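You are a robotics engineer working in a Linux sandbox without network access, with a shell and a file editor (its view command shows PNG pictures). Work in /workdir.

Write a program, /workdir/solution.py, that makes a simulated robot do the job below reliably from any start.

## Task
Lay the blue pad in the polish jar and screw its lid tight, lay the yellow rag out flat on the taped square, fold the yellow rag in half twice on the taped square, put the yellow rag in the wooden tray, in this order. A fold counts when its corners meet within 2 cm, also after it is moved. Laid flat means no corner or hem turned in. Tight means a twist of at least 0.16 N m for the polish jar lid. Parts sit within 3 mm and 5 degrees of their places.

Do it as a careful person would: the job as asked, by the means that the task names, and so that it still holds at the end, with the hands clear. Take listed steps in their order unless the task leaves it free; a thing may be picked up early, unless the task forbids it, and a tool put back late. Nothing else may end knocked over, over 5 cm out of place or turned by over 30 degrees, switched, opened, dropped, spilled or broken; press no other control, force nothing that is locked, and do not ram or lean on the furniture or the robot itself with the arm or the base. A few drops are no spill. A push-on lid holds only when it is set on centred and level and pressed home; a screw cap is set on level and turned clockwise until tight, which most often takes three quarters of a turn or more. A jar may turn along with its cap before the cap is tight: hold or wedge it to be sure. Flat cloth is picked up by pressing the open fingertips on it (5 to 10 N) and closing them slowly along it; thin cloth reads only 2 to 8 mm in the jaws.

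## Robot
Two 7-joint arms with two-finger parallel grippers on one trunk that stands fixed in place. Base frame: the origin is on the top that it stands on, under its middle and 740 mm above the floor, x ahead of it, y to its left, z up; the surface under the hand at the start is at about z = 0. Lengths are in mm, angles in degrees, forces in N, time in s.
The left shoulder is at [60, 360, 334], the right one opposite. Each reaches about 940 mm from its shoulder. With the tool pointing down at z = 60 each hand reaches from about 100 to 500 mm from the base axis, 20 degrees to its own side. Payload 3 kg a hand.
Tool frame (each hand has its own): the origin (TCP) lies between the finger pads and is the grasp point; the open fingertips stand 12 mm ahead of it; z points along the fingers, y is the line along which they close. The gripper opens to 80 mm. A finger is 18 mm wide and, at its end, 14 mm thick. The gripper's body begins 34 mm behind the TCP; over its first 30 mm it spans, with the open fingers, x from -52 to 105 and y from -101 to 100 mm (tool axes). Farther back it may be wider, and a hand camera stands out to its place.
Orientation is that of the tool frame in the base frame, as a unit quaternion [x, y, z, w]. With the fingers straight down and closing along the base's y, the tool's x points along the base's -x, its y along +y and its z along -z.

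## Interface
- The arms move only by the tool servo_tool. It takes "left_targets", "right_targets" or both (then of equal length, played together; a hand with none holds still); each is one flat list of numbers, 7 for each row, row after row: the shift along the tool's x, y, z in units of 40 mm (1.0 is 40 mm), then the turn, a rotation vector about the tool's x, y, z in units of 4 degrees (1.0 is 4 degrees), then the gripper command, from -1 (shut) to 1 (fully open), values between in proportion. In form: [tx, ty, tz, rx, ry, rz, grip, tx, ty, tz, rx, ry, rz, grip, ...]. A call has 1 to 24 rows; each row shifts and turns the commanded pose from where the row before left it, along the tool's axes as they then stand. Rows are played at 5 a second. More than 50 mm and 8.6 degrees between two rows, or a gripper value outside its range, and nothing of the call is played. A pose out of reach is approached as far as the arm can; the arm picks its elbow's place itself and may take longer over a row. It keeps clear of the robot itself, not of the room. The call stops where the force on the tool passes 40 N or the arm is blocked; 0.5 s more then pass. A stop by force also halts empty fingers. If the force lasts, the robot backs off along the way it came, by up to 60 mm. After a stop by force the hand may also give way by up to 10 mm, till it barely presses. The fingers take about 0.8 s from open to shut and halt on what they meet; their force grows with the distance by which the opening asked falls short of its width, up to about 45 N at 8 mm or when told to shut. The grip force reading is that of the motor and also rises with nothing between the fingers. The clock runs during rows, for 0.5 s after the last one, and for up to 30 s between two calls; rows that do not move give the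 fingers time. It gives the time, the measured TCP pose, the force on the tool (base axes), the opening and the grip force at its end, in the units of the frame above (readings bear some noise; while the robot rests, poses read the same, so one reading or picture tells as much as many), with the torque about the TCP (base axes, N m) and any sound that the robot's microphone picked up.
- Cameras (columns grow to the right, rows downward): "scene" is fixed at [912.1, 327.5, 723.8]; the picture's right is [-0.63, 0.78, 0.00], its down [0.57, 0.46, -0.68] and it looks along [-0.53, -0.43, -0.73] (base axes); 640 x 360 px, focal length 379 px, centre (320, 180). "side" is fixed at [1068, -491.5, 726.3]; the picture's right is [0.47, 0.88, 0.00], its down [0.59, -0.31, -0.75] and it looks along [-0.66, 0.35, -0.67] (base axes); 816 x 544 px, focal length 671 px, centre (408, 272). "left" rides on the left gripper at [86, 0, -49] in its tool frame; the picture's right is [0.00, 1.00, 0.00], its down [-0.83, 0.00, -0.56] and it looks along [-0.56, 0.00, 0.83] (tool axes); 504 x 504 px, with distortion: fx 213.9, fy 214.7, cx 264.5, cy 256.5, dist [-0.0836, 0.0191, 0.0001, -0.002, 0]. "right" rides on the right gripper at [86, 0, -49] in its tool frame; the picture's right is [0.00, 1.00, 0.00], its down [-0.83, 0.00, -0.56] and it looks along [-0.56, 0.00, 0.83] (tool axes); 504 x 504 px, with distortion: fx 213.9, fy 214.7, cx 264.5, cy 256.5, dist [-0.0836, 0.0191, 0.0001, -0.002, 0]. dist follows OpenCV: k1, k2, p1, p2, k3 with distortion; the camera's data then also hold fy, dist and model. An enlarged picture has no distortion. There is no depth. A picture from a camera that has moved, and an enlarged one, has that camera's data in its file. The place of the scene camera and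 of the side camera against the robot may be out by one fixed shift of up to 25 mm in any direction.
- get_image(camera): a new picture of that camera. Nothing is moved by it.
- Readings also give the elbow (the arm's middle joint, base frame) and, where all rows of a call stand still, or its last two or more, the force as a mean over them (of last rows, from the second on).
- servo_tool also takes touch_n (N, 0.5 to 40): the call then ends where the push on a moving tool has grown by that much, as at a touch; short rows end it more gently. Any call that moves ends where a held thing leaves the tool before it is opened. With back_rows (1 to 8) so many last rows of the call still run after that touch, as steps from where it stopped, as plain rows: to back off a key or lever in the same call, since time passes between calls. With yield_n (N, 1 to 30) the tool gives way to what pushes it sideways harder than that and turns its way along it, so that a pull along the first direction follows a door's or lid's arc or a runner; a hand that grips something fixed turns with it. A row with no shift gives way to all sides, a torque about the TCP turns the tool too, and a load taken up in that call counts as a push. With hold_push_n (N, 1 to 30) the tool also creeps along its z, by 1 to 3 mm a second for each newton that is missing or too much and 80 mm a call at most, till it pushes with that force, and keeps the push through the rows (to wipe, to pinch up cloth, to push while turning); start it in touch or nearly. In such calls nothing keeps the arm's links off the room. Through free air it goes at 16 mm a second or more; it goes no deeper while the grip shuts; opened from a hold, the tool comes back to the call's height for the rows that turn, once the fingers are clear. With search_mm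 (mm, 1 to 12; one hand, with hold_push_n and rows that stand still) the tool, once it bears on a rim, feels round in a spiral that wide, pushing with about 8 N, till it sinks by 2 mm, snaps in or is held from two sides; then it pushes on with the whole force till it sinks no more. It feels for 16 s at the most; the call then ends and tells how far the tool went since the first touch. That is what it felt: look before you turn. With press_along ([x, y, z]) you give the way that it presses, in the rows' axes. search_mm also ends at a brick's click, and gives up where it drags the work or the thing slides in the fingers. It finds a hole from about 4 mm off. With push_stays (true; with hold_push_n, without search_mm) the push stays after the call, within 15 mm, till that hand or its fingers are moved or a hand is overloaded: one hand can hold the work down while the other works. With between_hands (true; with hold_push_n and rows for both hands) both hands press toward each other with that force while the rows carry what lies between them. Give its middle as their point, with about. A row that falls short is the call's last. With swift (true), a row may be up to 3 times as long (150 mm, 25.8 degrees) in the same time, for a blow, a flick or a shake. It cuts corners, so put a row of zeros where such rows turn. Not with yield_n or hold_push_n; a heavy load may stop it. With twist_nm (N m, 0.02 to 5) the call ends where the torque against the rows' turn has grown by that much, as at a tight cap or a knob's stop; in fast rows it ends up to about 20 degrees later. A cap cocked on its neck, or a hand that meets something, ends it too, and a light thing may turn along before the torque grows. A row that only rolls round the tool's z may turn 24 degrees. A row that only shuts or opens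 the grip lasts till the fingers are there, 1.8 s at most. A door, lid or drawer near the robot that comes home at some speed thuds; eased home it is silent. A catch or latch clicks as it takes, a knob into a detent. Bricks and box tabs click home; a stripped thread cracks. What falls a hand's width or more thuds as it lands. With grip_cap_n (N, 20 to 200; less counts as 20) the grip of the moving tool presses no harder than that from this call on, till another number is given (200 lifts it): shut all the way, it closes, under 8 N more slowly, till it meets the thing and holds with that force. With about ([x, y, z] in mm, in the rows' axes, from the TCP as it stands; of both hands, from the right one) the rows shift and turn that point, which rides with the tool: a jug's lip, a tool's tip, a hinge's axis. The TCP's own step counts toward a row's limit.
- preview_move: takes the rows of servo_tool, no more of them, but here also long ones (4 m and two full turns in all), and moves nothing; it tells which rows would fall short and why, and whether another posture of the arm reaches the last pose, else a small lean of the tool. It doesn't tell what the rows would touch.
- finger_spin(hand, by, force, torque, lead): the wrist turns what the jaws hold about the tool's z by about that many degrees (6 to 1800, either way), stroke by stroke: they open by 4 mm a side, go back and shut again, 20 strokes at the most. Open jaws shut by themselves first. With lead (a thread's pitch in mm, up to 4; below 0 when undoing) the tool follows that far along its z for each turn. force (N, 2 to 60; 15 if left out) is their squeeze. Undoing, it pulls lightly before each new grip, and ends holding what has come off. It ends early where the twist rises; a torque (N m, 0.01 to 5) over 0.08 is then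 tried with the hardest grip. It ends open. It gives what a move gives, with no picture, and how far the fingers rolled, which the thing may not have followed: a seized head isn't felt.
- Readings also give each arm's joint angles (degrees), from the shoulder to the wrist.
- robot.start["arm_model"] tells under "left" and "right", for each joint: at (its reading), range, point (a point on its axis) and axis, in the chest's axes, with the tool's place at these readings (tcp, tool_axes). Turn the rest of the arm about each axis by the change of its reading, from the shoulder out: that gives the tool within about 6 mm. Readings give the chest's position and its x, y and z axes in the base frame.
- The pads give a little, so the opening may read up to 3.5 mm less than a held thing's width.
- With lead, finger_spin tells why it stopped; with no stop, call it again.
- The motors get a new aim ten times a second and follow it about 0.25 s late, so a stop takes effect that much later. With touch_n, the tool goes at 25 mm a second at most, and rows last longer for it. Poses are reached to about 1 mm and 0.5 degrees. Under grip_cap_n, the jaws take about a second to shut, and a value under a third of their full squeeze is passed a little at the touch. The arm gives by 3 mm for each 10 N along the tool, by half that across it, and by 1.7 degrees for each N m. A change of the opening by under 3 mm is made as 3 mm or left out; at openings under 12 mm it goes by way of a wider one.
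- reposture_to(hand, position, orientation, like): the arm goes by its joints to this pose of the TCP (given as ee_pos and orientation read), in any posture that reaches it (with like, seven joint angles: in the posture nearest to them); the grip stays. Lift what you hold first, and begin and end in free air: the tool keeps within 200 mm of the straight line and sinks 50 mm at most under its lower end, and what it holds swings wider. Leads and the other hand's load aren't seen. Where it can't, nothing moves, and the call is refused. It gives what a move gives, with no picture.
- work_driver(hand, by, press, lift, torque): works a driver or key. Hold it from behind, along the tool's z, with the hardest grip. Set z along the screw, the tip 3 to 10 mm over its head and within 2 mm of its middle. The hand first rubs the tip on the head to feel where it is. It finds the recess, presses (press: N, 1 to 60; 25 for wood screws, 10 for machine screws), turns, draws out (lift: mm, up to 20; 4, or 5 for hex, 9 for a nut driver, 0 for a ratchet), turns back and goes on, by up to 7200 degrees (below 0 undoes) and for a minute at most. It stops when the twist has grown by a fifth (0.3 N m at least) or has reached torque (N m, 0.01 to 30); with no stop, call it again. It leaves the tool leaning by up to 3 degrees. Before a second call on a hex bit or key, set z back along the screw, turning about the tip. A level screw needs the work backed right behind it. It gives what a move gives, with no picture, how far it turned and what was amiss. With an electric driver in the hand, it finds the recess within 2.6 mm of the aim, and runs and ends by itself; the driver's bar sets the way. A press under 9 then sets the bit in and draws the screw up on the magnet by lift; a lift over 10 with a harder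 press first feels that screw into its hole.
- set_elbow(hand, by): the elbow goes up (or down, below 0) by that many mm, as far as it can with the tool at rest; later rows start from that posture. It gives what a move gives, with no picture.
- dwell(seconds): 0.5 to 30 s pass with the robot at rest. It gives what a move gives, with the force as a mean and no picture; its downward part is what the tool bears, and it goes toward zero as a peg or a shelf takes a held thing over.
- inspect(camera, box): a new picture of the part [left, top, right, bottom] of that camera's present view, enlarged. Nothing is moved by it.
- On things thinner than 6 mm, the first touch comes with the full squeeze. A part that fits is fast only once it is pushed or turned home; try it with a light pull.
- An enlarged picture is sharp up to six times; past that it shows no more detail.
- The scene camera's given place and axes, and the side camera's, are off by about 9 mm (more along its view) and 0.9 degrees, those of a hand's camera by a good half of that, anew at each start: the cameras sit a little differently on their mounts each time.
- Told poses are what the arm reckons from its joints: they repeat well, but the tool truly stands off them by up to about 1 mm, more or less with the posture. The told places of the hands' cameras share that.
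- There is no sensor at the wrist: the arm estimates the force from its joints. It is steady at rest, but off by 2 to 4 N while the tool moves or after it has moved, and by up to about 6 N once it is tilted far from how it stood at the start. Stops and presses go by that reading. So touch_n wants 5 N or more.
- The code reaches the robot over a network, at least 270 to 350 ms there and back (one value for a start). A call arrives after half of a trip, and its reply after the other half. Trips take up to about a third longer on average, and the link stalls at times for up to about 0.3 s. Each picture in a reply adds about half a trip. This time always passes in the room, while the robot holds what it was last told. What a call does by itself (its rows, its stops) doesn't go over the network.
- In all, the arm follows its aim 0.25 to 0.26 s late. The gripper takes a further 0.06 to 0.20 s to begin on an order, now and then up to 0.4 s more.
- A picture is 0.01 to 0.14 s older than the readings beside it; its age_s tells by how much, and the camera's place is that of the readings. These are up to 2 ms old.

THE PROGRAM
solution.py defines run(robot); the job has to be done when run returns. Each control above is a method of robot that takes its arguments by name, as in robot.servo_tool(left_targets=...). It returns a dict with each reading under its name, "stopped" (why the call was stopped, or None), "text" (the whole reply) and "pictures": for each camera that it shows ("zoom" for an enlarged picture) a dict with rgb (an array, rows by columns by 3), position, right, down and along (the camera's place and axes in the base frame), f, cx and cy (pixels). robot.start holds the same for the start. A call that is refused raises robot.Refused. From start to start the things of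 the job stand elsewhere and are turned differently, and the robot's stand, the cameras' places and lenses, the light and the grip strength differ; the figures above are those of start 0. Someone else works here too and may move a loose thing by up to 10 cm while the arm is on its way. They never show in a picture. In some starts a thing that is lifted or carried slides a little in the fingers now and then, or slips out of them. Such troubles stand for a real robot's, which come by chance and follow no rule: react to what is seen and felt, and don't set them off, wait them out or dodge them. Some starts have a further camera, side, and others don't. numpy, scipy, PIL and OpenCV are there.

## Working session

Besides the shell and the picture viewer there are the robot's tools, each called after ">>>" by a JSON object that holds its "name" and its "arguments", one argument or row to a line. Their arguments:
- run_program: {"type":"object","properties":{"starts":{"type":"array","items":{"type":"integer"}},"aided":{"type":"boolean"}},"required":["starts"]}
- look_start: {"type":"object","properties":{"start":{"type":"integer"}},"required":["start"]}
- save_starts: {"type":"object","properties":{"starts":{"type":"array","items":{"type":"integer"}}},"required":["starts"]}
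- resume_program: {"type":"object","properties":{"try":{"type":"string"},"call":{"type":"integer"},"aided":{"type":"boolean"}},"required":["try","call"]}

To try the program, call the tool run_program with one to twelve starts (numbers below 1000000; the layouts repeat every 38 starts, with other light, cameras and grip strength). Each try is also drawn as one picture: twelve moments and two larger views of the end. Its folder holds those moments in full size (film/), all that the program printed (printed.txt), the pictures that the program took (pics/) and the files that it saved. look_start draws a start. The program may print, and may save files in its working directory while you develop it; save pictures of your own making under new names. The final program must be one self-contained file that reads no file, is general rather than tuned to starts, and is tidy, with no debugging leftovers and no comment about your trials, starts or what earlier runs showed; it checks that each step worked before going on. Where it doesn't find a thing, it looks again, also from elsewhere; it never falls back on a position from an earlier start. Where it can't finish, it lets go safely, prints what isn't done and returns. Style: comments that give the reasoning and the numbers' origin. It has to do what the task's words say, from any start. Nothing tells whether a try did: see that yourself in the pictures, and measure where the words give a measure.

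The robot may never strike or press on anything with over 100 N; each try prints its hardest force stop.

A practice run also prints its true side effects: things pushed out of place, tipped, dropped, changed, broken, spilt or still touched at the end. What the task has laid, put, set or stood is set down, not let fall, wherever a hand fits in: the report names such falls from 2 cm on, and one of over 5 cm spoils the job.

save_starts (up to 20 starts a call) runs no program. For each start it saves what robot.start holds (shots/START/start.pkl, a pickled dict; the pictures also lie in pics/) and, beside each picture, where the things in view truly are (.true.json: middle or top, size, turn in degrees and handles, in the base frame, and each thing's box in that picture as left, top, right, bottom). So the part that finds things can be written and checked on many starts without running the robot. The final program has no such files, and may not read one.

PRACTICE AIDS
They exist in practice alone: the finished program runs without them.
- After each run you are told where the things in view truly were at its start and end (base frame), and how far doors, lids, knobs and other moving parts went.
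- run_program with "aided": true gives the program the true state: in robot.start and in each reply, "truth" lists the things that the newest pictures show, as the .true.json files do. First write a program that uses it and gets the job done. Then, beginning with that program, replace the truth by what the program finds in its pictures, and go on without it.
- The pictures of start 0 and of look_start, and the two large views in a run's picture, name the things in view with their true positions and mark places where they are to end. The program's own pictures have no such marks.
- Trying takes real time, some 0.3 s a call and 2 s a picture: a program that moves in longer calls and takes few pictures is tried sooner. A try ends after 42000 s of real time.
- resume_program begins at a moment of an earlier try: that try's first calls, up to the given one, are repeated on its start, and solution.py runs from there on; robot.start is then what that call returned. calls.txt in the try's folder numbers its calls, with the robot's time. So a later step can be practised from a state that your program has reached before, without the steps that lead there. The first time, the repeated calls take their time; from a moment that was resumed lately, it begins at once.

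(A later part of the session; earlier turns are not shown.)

```bash
cd /workdir; sed -n 1,480p solution.py
```

```text
"""Lays the pad in the polish jar and screws its lid tight; then lays the rag flat on the taped
square, folds it twice and puts it in the tray. Lengths are in mm, angles in degrees.

Everything is found with the two hand cameras, which are first fitted on the tape. Both parts of
the job are loops of looking and then doing what is needed next, so a slip, a miss or a thing
that was moved is made good by the same steps.
"""
import contextlib
import itertools
import re
from collections import namedtuple

import cv2
import numpy as np
from scipy import ndimage
from scipy.optimize import least_squares
from scipy.spatial.transform import Rotation as Rot

# Sizes in mm, measured in pictures of the things.
RAG_SIDES = (372, 334)
TRAY_SIDE, TRAY_RIM, TRAY_FLOOR = 240, 40, 6
BOARD_TOP = 12
TIPS = 12  # the fingertips' lead on the TCP


class Unfinished(Exception):
    """A step has failed for good; the text says why."""


HANDS = ("left", "right")
UP = np.array([0.0, 0.0, 1.0])


def heading(degrees):
    """Unit vectors on the table for these angles from the x axis."""
    radians = np.radians(degrees)
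    return np.stack([np.cos(radians), np.sin(radians)], -1)


def bearing(vector):
    return float(np.degrees(np.arctan2(vector[1], vector[0])))


def wrap(degrees, middle=0.0):
    return (degrees - middle + 180) % 360 - 180 + middle


def length(vector):
    return float(np.linalg.norm(vector))


def unit(vector):
    return np.asarray(vector, float) / max(length(vector), 1e-9)


def at(xy, z):
    return np.array([xy[0], xy[1], z], float)


def turn(axis, degrees):
    return Rot.from_rotvec(unit(axis) * degrees, degrees=True).as_matrix()


def halfway(a, b):
    return a @ Rot.from_rotvec(Rot.from_matrix(a.T @ b).as_rotvec() / 2).as_matrix()


def down(yaw, pitch=0.0):
    """The tool pointing down, with its camera on the side opposite to `yaw` and the jaws
    closing across it. A pitch above 0 tips the fingers toward the camera's side."""
    return turn(UP, yaw) @ turn((0, 1, 0), pitch) @ np.diag([-1.0, 1.0, -1.0])


def across(vector):
    """The vector turned a quarter turn to the left."""
    return np.array([-vector[1], vector[0]])


class Box:
    """A rectangle on the top: its middle, its half sizes and its yaw."""

    def __init__(self, middle, half, yaw):
        self.middle, self.half, self.yaw = np.asarray(middle, float), np.asarray(half, float), yaw

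    def inset(self, points):
        """How far points lie inside it; below 0 they lie outside."""
        local = (np.asarray(points)[..., :2] - self.middle) @ heading([self.yaw, self.yaw + 90]).T
        return (self.half - np.abs(local)).min(axis=-1)


class Frame:
    """A frame on the bench top, given by its place and yaw in the base frame."""

    def __init__(self, origin=(0, 0), yaw=0.0):
        self.origin, self.yaw = at(origin, 0), yaw

    def axes(self, axes):
        return turn(UP, -self.yaw) @ np.asarray(axes, float)

    def point(self, point):
        return self.axes(np.asarray(point, float) - self.origin)


class View:
    """One picture with its camera. `mount` (3 angles in degrees, 3 shifts in mm, in
    the camera's axes) corrects the told pose for the way the camera really sits."""

    def __init__(self, picture, mount=None, frame=Frame()):
        self.rgb = np.asarray(picture["rgb"], np.float32)
        self.told_axes = frame.axes(np.column_stack([picture[k] for k in ("right", "down", "along")]))
        self.told_pos = frame.point(picture["position"])
        self.focal = np.array([picture["f"], picture.get("fy", picture["f"])], float)
        self.centre = np.array([picture["cx"], picture["cy"]], float)
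        self.dist = np.array(picture.get("dist", np.zeros(5)), float)
        self.remount(np.zeros(6) if mount is None else mount)

    def remount(self, mount):
        self.axes = self.told_axes @ Rot.from_rotvec(mount[:3], degrees=True).as_matrix()
        self.pos = self.told_pos + self.told_axes @ mount[3:]

    def project(self, points):
        local = (np.asarray(points, float) - self.pos) @ self.axes
        depth = np.maximum(local[..., 2], 1e-3)
        x, y = local[..., 0] / depth, local[..., 1] / depth
        k1, k2, p1, p2, k3 = self.dist
        r2 = np.minimum(x * x + y * y, 6.0)  # the lens model holds only inside the picture
        k = 1 + k1 * r2 + k2 * r2 ** 2 + k3 * r2 ** 3
        bent = np.stack([x * k + 2 * p1 * x * y + p2 * (r2 + 2 * x * x),
                         y * k + p1 * (r2 + 2 * y * y) + 2 * p2 * x * y], -1)
        return np.clip(bent * self.focal + self.centre, -1e4, 1e4)

    def flat_pixels(self, pixels):
        """Pixels as directions [x, y, 1] in the camera's axes."""
        bent = ((np.asarray(pixels, float) - self.centre) / self.focal).reshape(-1, 1, 2)
        flat = cv2.undistortPointsIter(bent, np.eye(3), self.dist, None, None,
                                       (cv2.TERM_CRITERIA_COUNT, 30, 0)).reshape(-1, 2)
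        return np.column_stack([flat, np.ones(len(flat))])

    def on_plane(self, flat, z=0.0):
        rays = flat @ self.axes.T
        return self.pos + rays * ((z - self.pos[2]) / rays[:, 2:])

    def sample(self, points, image=None):
        """Colours at points of the room (rows x columns x 3); 0 outside the picture."""
        pixels = self.project(points).astype(np.float32)
        return cv2.remap(self.rgb if image is None else image, pixels[..., 0], pixels[..., 1],
                         cv2.INTER_LINEAR)

    def plan(self, grid, z=0.0, image=None):
        """The picture as seen from straight above, on a Grid at height z."""
        return self.sample(grid.points(z), image)


class Grid:
    """A raster on the table: rows run along x, columns along y."""

    def __init__(self, centre, half, step=1.0):
        self.step = step
        self.origin = np.asarray(centre, float)[:2] - half
        self.shape = tuple(np.broadcast_to(np.round(2 * np.asarray(half) / step), 2).astype(int))

    def points(self, z=0.0):
        cells = np.stack(np.indices(self.shape), -1)
        return np.concatenate([self.place(cells), np.full(self.shape + (1,), z)], -1)

    def place(self, cells):
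        return self.origin + np.asarray(cells, float) * self.step

    def cell(self, xy):
        return (np.asarray(xy, float)[..., :2] - self.origin) / self.step


def table_colour(view):
    """The mean colour of the grey top in this picture: the camera's white balance."""
    colours = view.plan(Grid((480, -100), (200, 350), 5)).reshape(-1, 3)
    grey = np.ptp(colours, axis=1) < 0.3 * colours.max(axis=1)
    colour = np.median(colours[grey], axis=0) if grey.sum() > 50 else np.ones(3)
    return colour / colour.mean()


def blueness(colours):
    """Of white-balanced colours: the top reads 0, tape and pad 0.2, rag and wood -0.3."""
    return (colours[..., 2] - colours[..., 0]) / (colours.sum(-1) + 15)


class Square:
    """The taped square: four strips, each a line normal . p = offset on the top."""

    def __init__(self, angles, offsets):
        self.angles, self.offsets = np.array(angles, float), np.array(offsets, float)

    @property
    def normals(self):
        return heading(self.angles)

    @property
    def corners(self):
        n, d = self.normals, self.offsets
        return np.array([np.linalg.solve(n[[i - 1, i]], d[[i - 1, i]]) for i in range(4)])

    @property
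    def centre(self):
        return self.corners.mean(axis=0)

    @property
    def yaw(self):
        return float(np.mean(self.angles - [0, 90, 180, 270]))


def find_square(views):
    """A first fit: the turn at which the blue on the top falls into two pairs of lines."""
    grid = Grid((450, -150), (330, 450), 3)
    blue = sum((blueness(v.plan(grid)) > 0.1).astype(int) for v in views)
    points = grid.place(np.argwhere(blue >= 2))
    if len(points) < 500:
        return None
    best = (0, None)
    for yaw in np.arange(-45, 45, 1.0):
        score, lines = 0, []
        for normal in heading([yaw, yaw + 90]):
            counts = np.bincount((points @ normal + 1500).astype(int), minlength=3000)
            counts = ndimage.gaussian_filter1d(counts.astype(float), 6)
            first = counts.argmax()
            score += counts[first]
            counts[max(first - 150, 0):first + 150] = 0
            score += counts.max()
            lines.append(sorted([first - 1500, counts.argmax() - 1500]))
        if score > best[0]:
            (x0, x1), (y0, y1) = lines
            best = (score, Square(yaw + np.array([0, 90, 180, 270]), [x1, y1, -x0, -y0]))
    return best[1]


def tape_marks(view, square):
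    """Where the middle of each strip shows in a picture: (directions, strip numbers)."""
    across = np.arange(-30, 30.1, 1.0)
    corners, marks, strips = square.corners, [], []
    for i, normal in enumerate(square.normals):
        along = np.linspace(corners[i], corners[(i + 1) % 4], 40)[4:-4]
        points = along[:, None] + across[None, :, None] * normal
        colours = view.sample(np.dstack([points, np.zeros(points.shape[:2])]))
        for row, colour in zip(points, colours):
            blue = blueness(colour)
            on = np.flatnonzero(blue > blue.max() / 2)
            if blue.max() < 0.13 or not 13 <= len(on) <= 26 or np.ptp(on) >= len(on):
                continue
            a, b = on[0], on[-1]
            if a < 6 or b > len(across) - 7:
                continue
            # Bare top must show on both sides, or a finger or the rag shifts the middle.
            beside = colour[[a - 6, b + 6]]
            bright = beside.sum(-1)
            if np.abs(blueness(beside)).max() > 0.05 or bright.min() < 0.8 * bright.max():
                continue
            weight = np.clip(blue[a - 5:b + 6] / blue.max() - 0.2, 0, 0.6)
            marks.append([*(weight @ row[a - 5:b + 6] / weight.sum()), 0.0])
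            strips.append(i)
    if not marks:
        return np.zeros((0, 3)), np.zeros(0, int)
    return view.flat_pixels(view.project(marks)), np.array(strips)


def calibrate(views, square):
    """Fits both hand cameras' mounts and the square, so that every picture shows the
    tape in the same place. `views` maps a hand to its pictures."""
    mounts = np.zeros((2, 6))
    spread = np.array([0.5, 0.5, 0.5, 5.0, 5.0, 10.0])  # about the stated error of a mount
    for _ in range(2):
        seen = [(k, v, *tape_marks(v, square)) for k, hand in enumerate(HANDS) for v in views[hand]]

        def misfit(x):
            lines, errors = Square(x[12:16], x[16:20]), []
            for k, view, flat, strips in seen:
                view.remount(x[6 * k:6 * k + 6])
                spots = view.on_plane(flat)
                off = (spots[:, :2] * lines.normals[strips]).sum(-1) - lines.offsets[strips]
                errors.append(off * 350 / np.linalg.norm(spots - view.pos, axis=1))
            return np.concatenate(errors + [(x[:12].reshape(2, 6) / spread).ravel() * 0.5])

        fit = least_squares(misfit, np.r_[mounts.ravel(), square.angles, square.offsets],
                            loss="soft_l1", f_scale=0.7)
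        mounts, square = fit.x[:12].reshape(2, 6), Square(fit.x[12:16], fit.x[16:20])
        errors = misfit(fit.x)[:-12]
    return dict(zip(HANDS, mounts)), square, errors


# Joint 7 gives each hand about 330 degrees of yaw over the bench; these are the middles.
YAW_MIDDLE = {"left": -100.0, "right": 52.0}
# Distances from the shoulder at which the elbow is folded right in, and nearly straight.
NEAREST, FARTHEST = 270, 790


class Rig:
    """The two arms, moved by goals in the base frame. A goal is (position, axes, opening);
    what is None or left out stays. Rows count from the pose last asked for, not from the
    measured one, so that pose is tracked here."""

    def __init__(self, robot):
        self.robot, self.now, self.frame = robot, robot.start, Frame()
        self.opening = {hand: self.width(hand) for hand in HANDS}
        self.aim, self.postures = {}, {}
        self.sync()

    def work_in(self, frame):
        """From now on, poses count in this frame instead of the base frame."""
        self.frame = frame
        self.aim = {hand: (frame.point(pos), frame.axes(axes)) for hand, (pos, axes) in self.aim.items()}

    def pos(self, hand):
        return self.frame.point(self.now[hand + "_ee_pos"])

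    def axes(self, hand):
        return self.frame.axes(Rot.from_quat(self.now[hand + "_orientation"]).as_matrix())

    def shoulder(self, hand):
        return self.frame.point([60, 360 if hand == "left" else -360, 334])

    def reaches(self, hand, xy):
        """Whether the hand gets down to the top here while it points straight down."""
        return NEAREST < length(xy - self.shoulder(hand)[:2]) < FARTHEST

    def within_reach(self, hand, pos, axes):
        """The position, moved away from the shoulder if the elbow can't fold far enough for it.
        By the arm's model the wrist lies 207 mm behind the TCP and 88 mm off the tool's axis, and
        comes no nearer to the shoulder than 212 mm."""
        away = pos - 207 * axes[:, 2] - self.shoulder(hand)
        missing = 88 + np.sqrt(max(212 ** 2 - away[2] ** 2, 0)) - length(away[:2])
        return pos + max(missing, 0) * at(unit(away[:2]), 0)

    def width(self, hand):
        return float(self.now[hand + "_width"])

    def force(self, hand):
        return self.frame.axes(self.now[hand + "_force"])

    def sync(self, hands=HANDS):
        for hand in hands:
            self.aim[hand] = (self.pos(hand), self.axes(hand))

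    @staticmethod
    def split(hand, axes):
        """An orientation as a yaw within the hand's range and a lean (rotation vector)."""
        yaw = wrap(bearing((axes[1, 1], -axes[0, 1])), YAW_MIDDLE[hand])
        return yaw, Rot.from_matrix(down(yaw).T @ axes).as_rotvec(degrees=True)

    def yaw(self, hand):
        return self.split(hand, self.aim[hand][1])[0]

    def play(self, paths, **options):
        """Plays poses (position, axes, opening), one a row. False if cut short."""
        first = 0
        while first < len(next(iter(paths.values()))):
            targets = {}
            for hand, path in paths.items():
                rows = []
                for pos, axes, opening in path[first:first + 24]:
                    last_pos, last_axes = self.aim[hand]
                    rows += [*(last_axes.T @ (pos - last_pos) / 40),
                             *(Rot.from_matrix(last_axes.T @ axes).as_rotvec(degrees=True) / 4),
                             np.clip(opening / 40 - 1, -1, 1)]
                    self.aim[hand], self.opening[hand] = (pos, axes), opening
                targets[hand + "_targets"] = np.round(rows, 6).tolist()
            self.now = self.robot.servo_tool(**targets, **options)
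            stop = self.now["stopped"] or ""
            if not stop and "out of reach" not in self.now["text"]:
                first += 24
                continue
            self.sync(paths)
            row = re.search(r"row (\d+)", stop)
            if row:
                first += int(row.group(1)) - 1
                self.opening.update({hand: path[first][2] for hand, path in paths.items()})
            if not row or "left the tool" not in stop:
                return False
            # Cloth that shifts in the jaws also sets this stop off, so the move is finished
            # (by a half step, as the arm lags) and the caller checks what is still held.
            paths = {hand: [((self.aim[hand][0] + path[first][0]) / 2,
                             halfway(self.aim[hand][1], path[first][1]), path[first][2])] + path[first:]
                     for hand, path in paths.items()}
            first = 0
        return True

    def follow(self, legs, **options):
        """Straight legs in one go. A leg maps hands to goals, and may give "step" (mm a
        row) and "rest" (rows of standing still at its end)."""
        hands = [hand for hand in HANDS if any(hand in leg for leg in legs)]
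        last = {hand: (*self.aim[hand], self.opening[hand]) for hand in hands}
        paths = {hand: [] for hand in hands}
        for leg in legs:
            count, ends = 1, {}
            for hand in hands:
                goal = (*leg.get(hand, ()), None, None, None)
                pos, axes, opening = (old if new is None else new for old, new in zip(last[hand], goal))
                a, b = (np.r_[p, np.hstack(self.split(hand, r))] for p, r in (last[hand][:2], (pos, axes)))
                ends[hand] = (a, b, opening)
                # A row may be 50 mm and 8.6 degrees long.
                count = max(count, int(np.ceil(length(b[:3] - a[:3]) / leg.get("step", 45) - 1e-6)),
                            int(np.ceil(length(b[3:] - a[3:]) / 7.5)))
            for hand, (a, b, opening) in ends.items():
                for share in np.minimum(np.arange(1, count + leg.get("rest", 0) + 1) / count, 1):
                    x = a + (b - a) * share
                    axes = down(x[3]) @ Rot.from_rotvec(x[4:], degrees=True).as_matrix()
                    paths[hand].append((self.within_reach(hand, x[:3], axes), axes, opening))
                last[hand] = (x[:3], axes, opening)
        return self.play(paths, **options)

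    def move(self, **leg):
        return self.follow([leg])

    def travel(self, **goals):
        """A move of empty hands through free air. An arm that has wound itself into a posture
        from which it can't go on is first taken back to the one in which it began."""
        if self.move(**goals):
            return True
        for hand in goals:
            self.unwind(hand)
        return self.move(**goals)

    def unwind(self, hand):
        start = self.robot.start
        self.move(**{hand: (at(self.pos(hand), max(self.pos(hand)[2], 250)),)})
        self.reposture(hand, start, start[hand + "_joint angles"])

    def keep_posture(self, place):
        """The elbows wander from move to move until the arms get in each other's way, so at a
        place that is visited often they are taken back to where they were on the first visit."""
        for hand in HANDS:
            joints = list(self.now[hand + "_joint angles"])
            first = self.postures.setdefault((hand, place), joints)
            if np.abs(np.subtract(joints, first)).max() > 12:
                self.reposture(hand, self.now, first)

    def reposture(self, hand, readings, joints):
        """This is refused if the other arm is in the way; the caller sees whether its next move works."""
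        with contextlib.suppress(self.robot.Refused):
            self.now = self.robot.reposture_to(hand=hand, position=list(readings[hand + "_ee_pos"]),
                                               orientation=list(readings[hand + "_orientation"]), like=list(joints))
        self.sync([hand])

    def lower(self, hand, z):
        """Goes down to z, or till the hand or its load touches something."""
        return self.follow([{hand: (at(self.aim[hand][0], z),), "step": 2.5}], touch_n=8)

    def release(self, hand, opening):
        """Takes the push off (the arm gives 0.3 mm a newton) and opens gently."""
        self.sync([hand])
        eased = self.pos(hand) + UP * 0.3 * max(self.force(hand)[2], 0)
        self.follow([{hand: (eased,), "rest": 1}, {hand: (None, None, self.width(hand) + 4)},
                     {hand: (None, None, opening), "rest": 1}])
        self.sync([hand])

    def clear(self):
        """Sets down whatever is still held, and lifts both hands away."""
        for hand in HANDS:
            if self.opening[hand] < 30 and self.width(hand) > 1:
                self.lower(hand, 20)
                self.release(hand, min(self.width(hand) + 20, 80))
        self.move(**{hand: (at(self.pos(hand), max(self.pos(hand)[2], 250)),) for hand in HANDS})

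    def roll(self, hand, by, step=22.0, **options):
        """Turns a hand about its own axis, clockwise from above. Such rows may be 24 degrees."""
        pos, axes = self.aim[hand]
        count = int(np.ceil(abs(by) / step - 0.01))
        return self.play({hand: [(pos, axes @ turn(UP, by * (i + 1) / count), self.opening[hand])
                                 for i in range(count)]}, **options)


class Eyes:
    """The hand cameras. They sit up to 2 cm off their told places, so they are first fitted
    on the tape; the fixed cameras are too far off and too often hidden to be of use."""

    # Poses (position, yaw, pitch) that show the tape from different sides and heights.
    SURVEY = ({"left": ((520, 100, 300), -20, 25), "right": ((470, -200, 300), 0, 25)},
              {"left": ((460, 60, 220), -90, 10), "right": ((480, -220, 220), 80, 10)},
              {"left": ((450, 70, 300), -160, 20), "right": ((430, -260, 300), 150, 20)})

    def __init__(self, rig):
        self.rig = rig
        views = {hand: [View(rig.robot.start["pictures"][hand])] for hand in HANDS}
        self.white = {hand: np.ones(3, np.float32) for hand in HANDS}
```

```bash
cd /workdir; sed -n 480,900p solution.py
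```

```text
        self.white = {hand: np.ones(3, np.float32) for hand in HANDS}
        for shift in ((0, 0, 0), (-30, -80, 60), (30, 80, 60)):
            for poses in self.SURVEY:
                rig.travel(**{hand: (np.add(p, shift, dtype=float), down(yaw, pitch), 80)
                              for hand, (p, yaw, pitch) in poses.items()})
                for hand in HANDS:
                    views[hand].append(View(rig.robot.get_image(camera=hand)["pictures"][hand]))
                    views[hand][-1].rgb /= self.white[hand]
            for hand in HANDS:
                tint = np.median([table_colour(view) for view in views[hand]], axis=0).astype(np.float32)
                self.white[hand] *= tint
                for view in views[hand]:
                    view.rgb /= tint
            square = find_square(views["left"] + views["right"])
            if square:
                self.mounts, square, errors = calibrate(views, square)
                # A good fit has some 700 marks on the tape, half of them within 0.2 mm.
                if len(errors) > 250 and np.median(np.abs(errors)) < 0.6:
                    break
        else:
            raise Unfinished("the taped square can't be found")
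        self.lenses = {hand: views[hand][-1] for hand in HANDS}
        for hand, lens in self.lenses.items():  # from here on in the tool's frame
            lens.pos, lens.axes = (lens.pos - rig.pos(hand)) @ rig.axes(hand), rig.axes(hand).T @ lens.axes
        rig.work_in(Frame(square.centre, square.yaw))

    def view(self, hand, box=None):
        if box is None:
            reply = self.rig.robot.get_image(camera=hand)
            picture = reply["pictures"][hand]
        else:
            reply = self.rig.robot.inspect(camera=hand, box=[int(x) for x in box])
            picture = reply["pictures"]["zoom"]
        view = View(picture, self.mounts[hand], self.rig.frame)
        view.rgb /= self.white[hand]
        return view

    def close_view(self, hand, point, half):
        """An enlarged picture of what lies within `half` of a point."""
        lens, local = self.lenses[hand], (point - self.rig.pos(hand)) @ self.rig.axes(hand)
        pixel, reach = lens.project(local), half * lens.focal[0] / length(local - lens.pos)
        return self.view(hand, np.clip([*(pixel - reach), *(pixel + reach)], 0, 503))


def jarness(colours):
    """1 for the jar's brown, its label, its wax and a pad inside it; 0 for the top and the board."""
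    return np.maximum(np.clip((-blueness(colours) - 0.04) / 0.08, 0, 1), padness(colours))


def greenness(colours):
    red, green, blue = np.moveaxis(colours, -1, 0)
    return (green - np.maximum(red, blue)) / (red + green + blue + 15)


def darkness(colours):
    """1 for the lid's black. The board in shadow is as dark, but green."""
    red, green, blue = np.moveaxis(colours, -1, 0)
    total = colours.sum(-1) + 15
    dark = np.clip(np.log(0.75 * np.percentile(total, 70) / total) / 0.5, 0, 1) * (total > 15)
    return dark * np.clip(1.5 - (np.abs(green - red) + np.abs(green - blue)) / total / 0.08, 0, 1)


def padness(colours):
    return np.clip((blueness(colours) - 0.05) / 0.12, 0, 1)


# A round thing: its radius and height, how to tell its colour, the band (radii) in which that
# colour shows from above, and the circles that show as edges. A circle is (radius, height,
# side); it shows on the camera's side (1), on the far side (-1) or all round (0).
Kind = namedtuple("Kind", "name radius height colour band circles")
JAR = Kind("jar", 26, 51, jarness, (0, 24),
           ((19.5, 51, 0), (22.3, 49.5, -1), (26, 32.5, 1), (26, 5.5, 1), (26, 0.5, 1)))
LID = Kind("lid", 27, 14, darkness, (0, 25), ((26.5, 12.7, -1), (25, 14, 1), (26.5, 0, 1)))
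PAD = Kind("pad", 17, 16, padness, (0, 16), ((16.7, 14.5, -1), (15.3, 16, 1), (16.7, 0.5, 1)))


def spots(view, kind, grid, z):
    """Likely places of a thing in a picture from above, best first."""
    like = kind.colour(view.plan(grid, z)).astype(np.float32)
    reach = int((kind.radius + 14) / grid.step)
    radii = np.hypot(*np.indices((2 * reach + 1,) * 2) - reach) * grid.step
    inside = (radii >= kind.band[0]) & (radii <= kind.band[1])
    outside = (radii > kind.radius + 5) & (radii < kind.radius + 13)
    score = cv2.filter2D(like, -1, (inside / inside.sum() - outside / outside.sum()).astype(np.float32))
    score = np.pad(cv2.GaussianBlur(score, (0, 0), 2)[reach:-reach, reach:-reach], reach)
    peaks = np.argwhere((score == ndimage.maximum_filter(score, 2 * reach)) & (score > 0.3))
    return [at(grid.place(p), z) for p in sorted(peaks, key=lambda p: -score[tuple(p)])]


def find_board(view, grid):
    """What shows of the green board (230 by 80 mm) as a Box, or None."""
    green = cv2.GaussianBlur(greenness(view.plan(grid, BOARD_TOP)), (0, 0), 1.5) > 0.012
    labels, count = ndimage.label(ndimage.binary_opening(green, iterations=3))
    if not count:
        return None
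    cells = np.argwhere(labels == 1 + np.bincount(labels.ravel())[1:].argmax())
    middle, size, yaw = cv2.minAreaRect(grid.place(cells).astype(np.float32))
    return Box(middle, np.array(size) / 2, yaw) if 120 < max(size) < 260 else None


def share(view, colour, centre, radii):
    """How much of a level ring between two radii shows this colour."""
    points = Grid(centre, radii[1]).points(centre[2])
    off = np.linalg.norm(points - centre, axis=-1)
    return float(colour(view.sample(points))[(off >= radii[0]) & (off <= radii[1])].mean())


class Edges:
    """Colour edges of a picture at several blurs, as a tensor that gives their strength
    across any direction. The logarithm makes them the same in light and in shadow."""

    BLURS = (12, 6, 3, 1.5)

    def __init__(self, view):
        self.view, self.tensors = view, {}
        log = np.log(view.rgb + 12)
        log += 1.5 * (log - log.mean(axis=-1, keepdims=True))  # shadows have no hue edge
        for blur in self.BLURS:
            soft = cv2.GaussianBlur(log, (0, 0), blur) * blur
            y, x = np.gradient(soft, axis=(0, 1))
            self.tensors[blur] = np.dstack([(x * x).sum(-1), (x * y).sum(-1), (y * y).sum(-1)])

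    def support(self, kind, poses, blur=BLURS[-1]):
        """For each pose (middle of the top, lean in x and y), how well its circles lie on
        edges, from 0 to 1."""
        axis = np.column_stack([poses[:, 3:], np.ones(len(poses))])
        axis /= np.linalg.norm(axis, axis=1, keepdims=True)
        side = np.cross(axis, self.view.pos - poses[:, :3])
        side /= np.linalg.norm(side, axis=1, keepdims=True)
        toward = np.cross(side, axis)
        strengths = []
        for radius, height, part in kind.circles:
            ring = heading(np.linspace(*{1: (-72, 72, 20), -1: (80, 280, 28), 0: (0, 351, 40)}[part]))
            pixels = self.view.project((poses[:, :3] - (kind.height - height) * axis)[:, None] + radius * (
                ring[:, :1] * toward[:, None] + ring[:, 1:] * side[:, None])).astype(np.float32)
            x, y = np.moveaxis(np.gradient(pixels, axis=1), -1, 0)
            xx, xy, yy = np.moveaxis(cv2.remap(self.tensors[blur], pixels[..., 0], pixels[..., 1],
                                               cv2.INTER_LINEAR), -1, 0)
            energy = np.maximum(xx * y * y - 2 * xy * x * y + yy * x * x, 0)
            strengths.append(np.sqrt(energy / (x * x + y * y + 1e-6)))
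        strengths = np.concatenate(strengths, axis=1)
        return (strengths / (strengths + 0.1)).mean(axis=1)


class Thing:
    """Where a round thing is, fitted to the edges in one or more pictures by a random
    search that narrows as the blur is taken off."""

    def __init__(self, kind, views, top):
        edges = [Edges(view) for view in views]
        random = np.random.default_rng(0)
        found = []
        # One search begins level, four as if the thing leant on something, each another way.
        for lean, doubt in [(np.zeros(2), 0.05)] + [(0.45 * way, 0.2) for way in heading([0, 90, 180, 270])]:
            mean = np.r_[top + at(lean, 0) * kind.height / 2, lean]
            covariance = np.diag(np.square([4, 4, 6, doubt, doubt]))
            for blur in np.repeat(Edges.BLURS, 5):
                poses = random.multivariate_normal(mean, covariance, 600)
                best = poses[np.argsort(-sum(e.support(kind, poses, blur) for e in edges))[:50]]
                covariance = 0.25 * covariance + (best - mean).T @ (best - mean) / len(best)
                mean = best.mean(axis=0)
            found.append(([float(e.support(kind, mean[None])[0]) for e in edges], mean))
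        fits, self.pose = max(found, key=lambda f: sum(f[0]))
        self.kind, self.views, self.fit, self.weakest = kind, views, np.mean(fits), min(fits)
        self.top, self.axis = self.pose[:3], unit([*self.pose[3:], 1])
        self.tilt = float(np.degrees(np.arccos(self.axis[2])))


class Polish:
    """The pad, the jar and its lid: the left hand's work, in the frame of the taped square."""

    # Camera places and yaws for a look from above; the first shows the bench's left part.
    LOOKOUTS = (((20, 320), 0), ((-70, 380), -50), ((20, 140), 20), ((60, 330), -150))
    # How far under a thing's top the fingertips go, the opening asked for, and the least opening
    # that shows a hold. The pad is soft: 10 mm of squeeze holds it with about 6 N.
    GRIPS = {JAR: (27, 0, 47), LID: (11, 0, 47), PAD: (8, 24, 24.6)}
    # The least support of a fit. The jar's edges give about 0.6, the others' 0.5, the bare bench 0.25.
    FOUND = {JAR: 0.44, LID: 0.32, PAD: 0.32}
    LEVEL = 8  # a fit's tilt is good to 5 degrees; a thing on the board's edge leans by 13 or more
    START_YAW = 55  # a clockwise stroke begins at this end of the wrist's range

    def __init__(self, rig, eyes):
        self.rig, self.eyes = rig, eyes
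        self.places = {JAR: [], PAD: [], LID: []}
        self.board = Box(self.LOOKOUTS[0][0], 0, 0)

    def do(self):
        """Looks at the jar and does what it needs next, so that whatever failed is done again."""
        for _ in range(10):
            jar = self.find(JAR)
            # A jar on the board's edge would tip under the lid, one by the tape be hit later.
            if jar.tilt > self.LEVEL or jar.top[1] < 255:
                if self.take(jar):
                    self.set_down(JAR)
            elif not self.has_pad(jar):
                self.lay_pad(jar)
            elif self.close(jar):
                return
        raise Unfinished("the pad or the lid would not stay in place")

    def overlook(self, xy, yaw):
        axes, grid = down(yaw, 18), Grid(xy, 270, 1.5)
        self.rig.travel(left=(at(xy, 350) - axes @ self.eyes.lenses["left"].pos, axes))
        view = self.eyes.view("left")
        for kind in self.places:
            # Half of the board's height serves for a thing on it as for one beside it.
            self.places[kind] = [place for place in spots(view, kind, grid, BOARD_TOP / 2 + kind.height)
                                 if self.rig.reaches("left", place[:2])]
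        for jar in self.places[JAR][:1]:  # the jar in its own shadow would pass for the lid
            self.places[LID] = [place for place in self.places[LID] if length((place - jar)[:2]) > 45]
        self.board = find_board(view, grid) or self.board

    def examine(self, kind, top):
        """Fits a thing to pictures from all round it, in which the camera's errors cancel."""
        rig = self.rig
        yaws = sorted(self.START_YAW - 90 * np.arange(4), reverse=rig.yaw("left") > -80)
        rig.travel(left=(at(top, max(top[2] + 72, 105)), down(rig.yaw("left"))))
        views = []
        for yaw in yaws:
            rig.roll("left", rig.yaw("left") - yaw)
            views.append(self.eyes.close_view("left", top - UP * kind.height / 2, 55))
        thing = Thing(kind, views, top)
        if kind is PAD and min(share(view, padness, thing.top, (0, 10)) for view in views) < 0.5:
            return None  # the jar's mouth has much the same edges
        return thing if thing.fit > self.FOUND[kind] and thing.tilt < 40 else None

    def find(self, kind):
        """Tries where the thing was last seen, then looks over the bench from several places."""
        for lookout in (None, *self.LOOKOUTS):
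            if lookout:
                self.overlook(*lookout)
            for place in self.places[kind][:2 if lookout else 1]:
                thing = self.examine(kind, place)
                if thing:
                    self.places[kind] = [thing.top]
                    return thing
        raise Unfinished("the %s can't be found" % kind.name)

    def still_there(self, thing):
        """A last look, since someone may have moved it; a shift of 3 mm halves the support."""
        view = self.eyes.close_view("left", thing.top - UP * thing.kind.height / 2, 55)
        support = Edges(view).support(thing.kind, thing.pose[None])[0]
        return support > 0.7 * thing.weakest

    @staticmethod
    def has_pad(jar):
        """Blue fills the mouth from every side, and none shows over the rim."""
        mouth = jar.top - 2 * UP
        return all(share(view, padness, mouth, (0, 12)) > 0.7 and share(view, padness, mouth, (22, 28)) < 0.1
                   for view in jar.views)

    def holds(self, kind):
        """The pad may give until the opening is as asked; empty jaws then read no force, full ones 5 N or more."""
        width, force = self.rig.width("left"), self.rig.now["left_finger_force"]
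        return width < 2 * kind.radius + 4 and (width > self.GRIPS[kind][2] or kind is PAD and force > 3)

    def grip_axes(self, thing, tcp, opening):
        """Axes for a grip along the thing's axis, at the yaw that best keeps the fingers and the
        gripper's body off what lies around."""
        lean = turn(np.cross(UP, thing.axis), thing.tilt)
        ground = Grid(tcp, 130, 4).points().reshape(-1, 3)
        ground[self.board.inset(ground) > -2, 2] = BOARD_TOP
        around = np.concatenate([ground] + [Grid(places[0], kind.radius, 3).points(places[0][2]).reshape(-1, 3)
                                            for kind, places in self.places.items()
                                            if places and kind is not thing.kind])

        def cost(yaw):
            x, y, z = ((around - tcp) @ lean @ down(yaw)).T
            fingers = (np.abs(x) < 13) & (np.abs(np.abs(y) - opening / 2 - 8) < 13) & (z < TIPS + 1)
            body = (x > -55) & (x < 108) & (np.abs(y) < 103) & (z < -31)
            # On a leaning thing the camera goes to the high side and the jaws lie level.
            askew = thing.tilt * abs(wrap(yaw - bearing(thing.axis)))
            return 50 * fingers.sum() + 10 * body.sum() + askew / 10 + abs(yaw - self.rig.yaw("left")) / 5

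        return lean @ down(min(np.arange(-250, 51, 5), key=cost))

    def take(self, thing):
        """Picks a thing up and holds it level. False, with empty jaws, if that fails."""
        rig = self.rig
        self.places[thing.kind] = []  # if it is missed or lost, it is looked for anew
        depth, squeeze, _ = self.GRIPS[thing.kind]
        opening = 2 * thing.kind.radius + 18
        tcp = thing.top + thing.axis * (TIPS - depth)
        axes, above = self.grip_axes(thing, tcp, opening), tcp + 50 * thing.axis
        if not (rig.follow([dict(left=(at(above, rig.aim["left"][0][2]), axes, opening)), dict(left=(above,))])
                and self.still_there(thing)):
            return False
        if (rig.move(left=(tcp + (depth + 8) * thing.axis,), step=20)
                and rig.follow([dict(left=(tcp,), step=5)], touch_n=10)):
            rig.move(left=(None, None, squeeze))
        gripped = self.holds(thing.kind)
        if not gripped:
            rig.move(left=(None, None, opening))
        rig.follow([dict(left=(tcp + 15 * thing.axis,), step=8), dict(left=(at(tcp, 105), down(rig.yaw("left"))))])
        return gripped and self.holds(thing.kind)

    def set_down(self, kind):
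        """Stands what the hand holds on the nearest free part of the board."""
        rig = self.rig
        places = Grid(self.board.middle, 120, 4).points().reshape(-1, 3)
        room = np.minimum(self.board.inset(places) - 30, places[:, 1] - 280)
        for other, seen_at in self.places.items():
            if seen_at and other is not kind:
                room = np.minimum(room, np.linalg.norm((places - seen_at[0])[:, :2], axis=1) - 70)
        way = np.linalg.norm((places - rig.pos("left"))[:, :2], axis=1)
        place = places[np.argmin(way - 20 * np.minimum(room, 0))]
        rig.move(left=(at(place, rig.aim["left"][0][2]),))
        rig.lower("left", kind.height - self.GRIPS[kind][0] + TIPS - 4)
        rig.release("left", 2 * kind.radius + 18)
        rig.move(left=(at(place, 120),), step=25)
        self.places[kind] = [at(place, BOARD_TOP + kind.height)]

    def carry(self, kind, jar):
        """Brings a thing over the jar. Returns the jar as it stands then, or None."""
        rig = self.rig
        if not self.take(self.find(kind)):
            return None
        above = jar.top + 72 * UP
        rig.follow([dict(left=(at(rig.pos("left"), above[2]),)), dict(left=(above,))])
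        rig.roll("left", rig.yaw("left") - self.START_YAW)
        if not self.still_there(jar):
            jar = self.find(JAR)
            rig.move(left=(jar.top + 72 * UP,))
            rig.roll("left", rig.yaw("left") - self.START_YAW)
        if not self.holds(kind):
            return None
        return jar if jar.tilt <= self.LEVEL else self.set_down(kind)

    def lay_pad(self, jar):
        """The fingers don't fit into the mouth, so they stop 2 mm over the rim, with the pad's
        lower part in it and a few mm left to sink."""
        rig = self.rig
        jar = self.carry(PAD, jar)
        if not jar:
            return
        rig.move(left=(jar.top + 26 * UP,), step=25)
        for _ in range(4):
            rig.follow([dict(left=(jar.top + (TIPS + 2) * UP,), step=4)], touch_n=10)
            rig.follow([dict(left=(None, None, self.GRIPS[PAD][1])), dict(left=(None, None, 42), rest=2),
                        dict(left=(jar.top + 34 * UP,), step=10)])
            # The soft pad can cling to a finger. It is then lowered and let go once more.
            blue = share(self.eyes.view("left"), padness, rig.pos("left") - 8 * UP, (0, 8))
            if blue < 0.3:
                break
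            rig.move(left=(None, None, 2 * PAD.radius - 1))
        rig.move(left=(jar.top + 72 * UP,), step=20)
        self.places[PAD] = [jar.top]

    def close(self, jar):
        """Sets the lid on and screws it down. Its top stands 13 mm over the jar's where it rests
        on the rim, 8 mm on the start of the thread and 3 mm when it is home; pictures tell that to 2 mm."""
        rig = self.rig
        jar = self.carry(LID, jar)
        if not jar:
            return False
        rig.follow([dict(left=(jar.top + 24 * UP,), step=25), dict(left=(jar.top + 17 * UP,), step=4),
                    dict(left=(jar.top + 10.5 * UP,), step=1.5, rest=3)])
        if rig.pos("left")[2] > jar.top[2] + 12:
            rig.play({"left": [(*rig.aim["left"], 0)] * 3}, hold_push_n=10, search_mm=4)
            rig.sync(["left"])
        if rig.pos("left")[2] > jar.top[2] + 12:  # still on the rim, so it is gripped anew
            rig.move(left=(at(rig.pos("left"), 105),), step=15)
            self.set_down(LID)
            return False
        place = rig.pos("left")
        for attempt in range(3):
            lid = self.lid_on(jar, self.screw(place, jar.top[2], regrip=attempt > 0))
            if lid and lid.top[2] < jar.top[2] + 6.3 and lid.tilt < self.LEVEL:
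                place, is_tight = self.tighten(lid.top)
                lid = self.lid_on(jar, place)
                if lid and is_tight:
                    return True
            if not lid:
                return False
            if lid.top[2] > jar.top[2] + 10:
                break
            place = lid.top
        if self.take(lid):
            self.set_down(LID)
        return False

    def lid_on(self, jar, place):
        """The lid, if it still covers the jar, which may have slid along with the hand to this place."""
        self.places[JAR], self.places[LID] = [at(place, jar.top[2])], [at(place, jar.top[2] + 5)]
        lid = self.examine(LID, self.places[LID][0])
        return lid if lid and all(share(view, padness, lid.top, (0, 20)) < 0.1 for view in lid.views) else None

    def screw(self, place, jar_top, regrip):
        """The thread takes 450 degrees, which two strokes of the wrist cover. No second hand fits
        beside this one to hold the jar, so it is wedged between lid and board."""
        rig = self.rig
        for push in (20, 12):
            if regrip:
                rig.roll("left", rig.yaw("left") - self.START_YAW)
                rig.follow([dict(left=(at(place, max(place[2], jar_top + 4.5)), down(self.START_YAW), 66),
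                                 step=15, rest=1), dict(left=(None, None, 0))])
            if not self.holds(LID):
                break
            rig.roll("left", 305, 13, hold_push_n=push, twist_nm=0.45)
            rig.release("left", 66)
            place, regrip = rig.pos("left"), True
        rig.follow([dict(left=(None, None, 66)), dict(left=(at(place, jar_top + 75),), step=20)])
        return place

    def tighten(self, top):
        """Wedged with 30 N, the jar turns along only at about 0.27 N m. Jaws would slide down the
        lid under that push, so this last stroke is made with the fingertips standing on it. A lid
        that turned all the way would sink by 2.9 mm. Returns where the hand ends, and whether the
        lid stopped short of half that, which it does when it takes the jar along."""
        rig = self.rig
        rig.roll("left", rig.yaw("left") - self.START_YAW)
        rig.follow([dict(left=(top + (TIPS + 15) * UP, down(self.START_YAW), 24), step=20),
                    dict(left=(top + (TIPS + 3) * UP,), step=4)])
        rig.play({"left": [(*rig.aim["left"], 24)] * 4}, hold_push_n=30)
        rig.sync(["left"])
        before = rig.pos("left")[2]
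        rig.roll("left", 240, 10, hold_push_n=30)
        rig.sync(["left"])
        place = rig.pos("left")
        rig.follow([dict(left=(place + 15 * UP,), step=8), dict(left=(top + 72 * UP, None, 66), step=20)])
        return place, before - place[2] < 1.4
```

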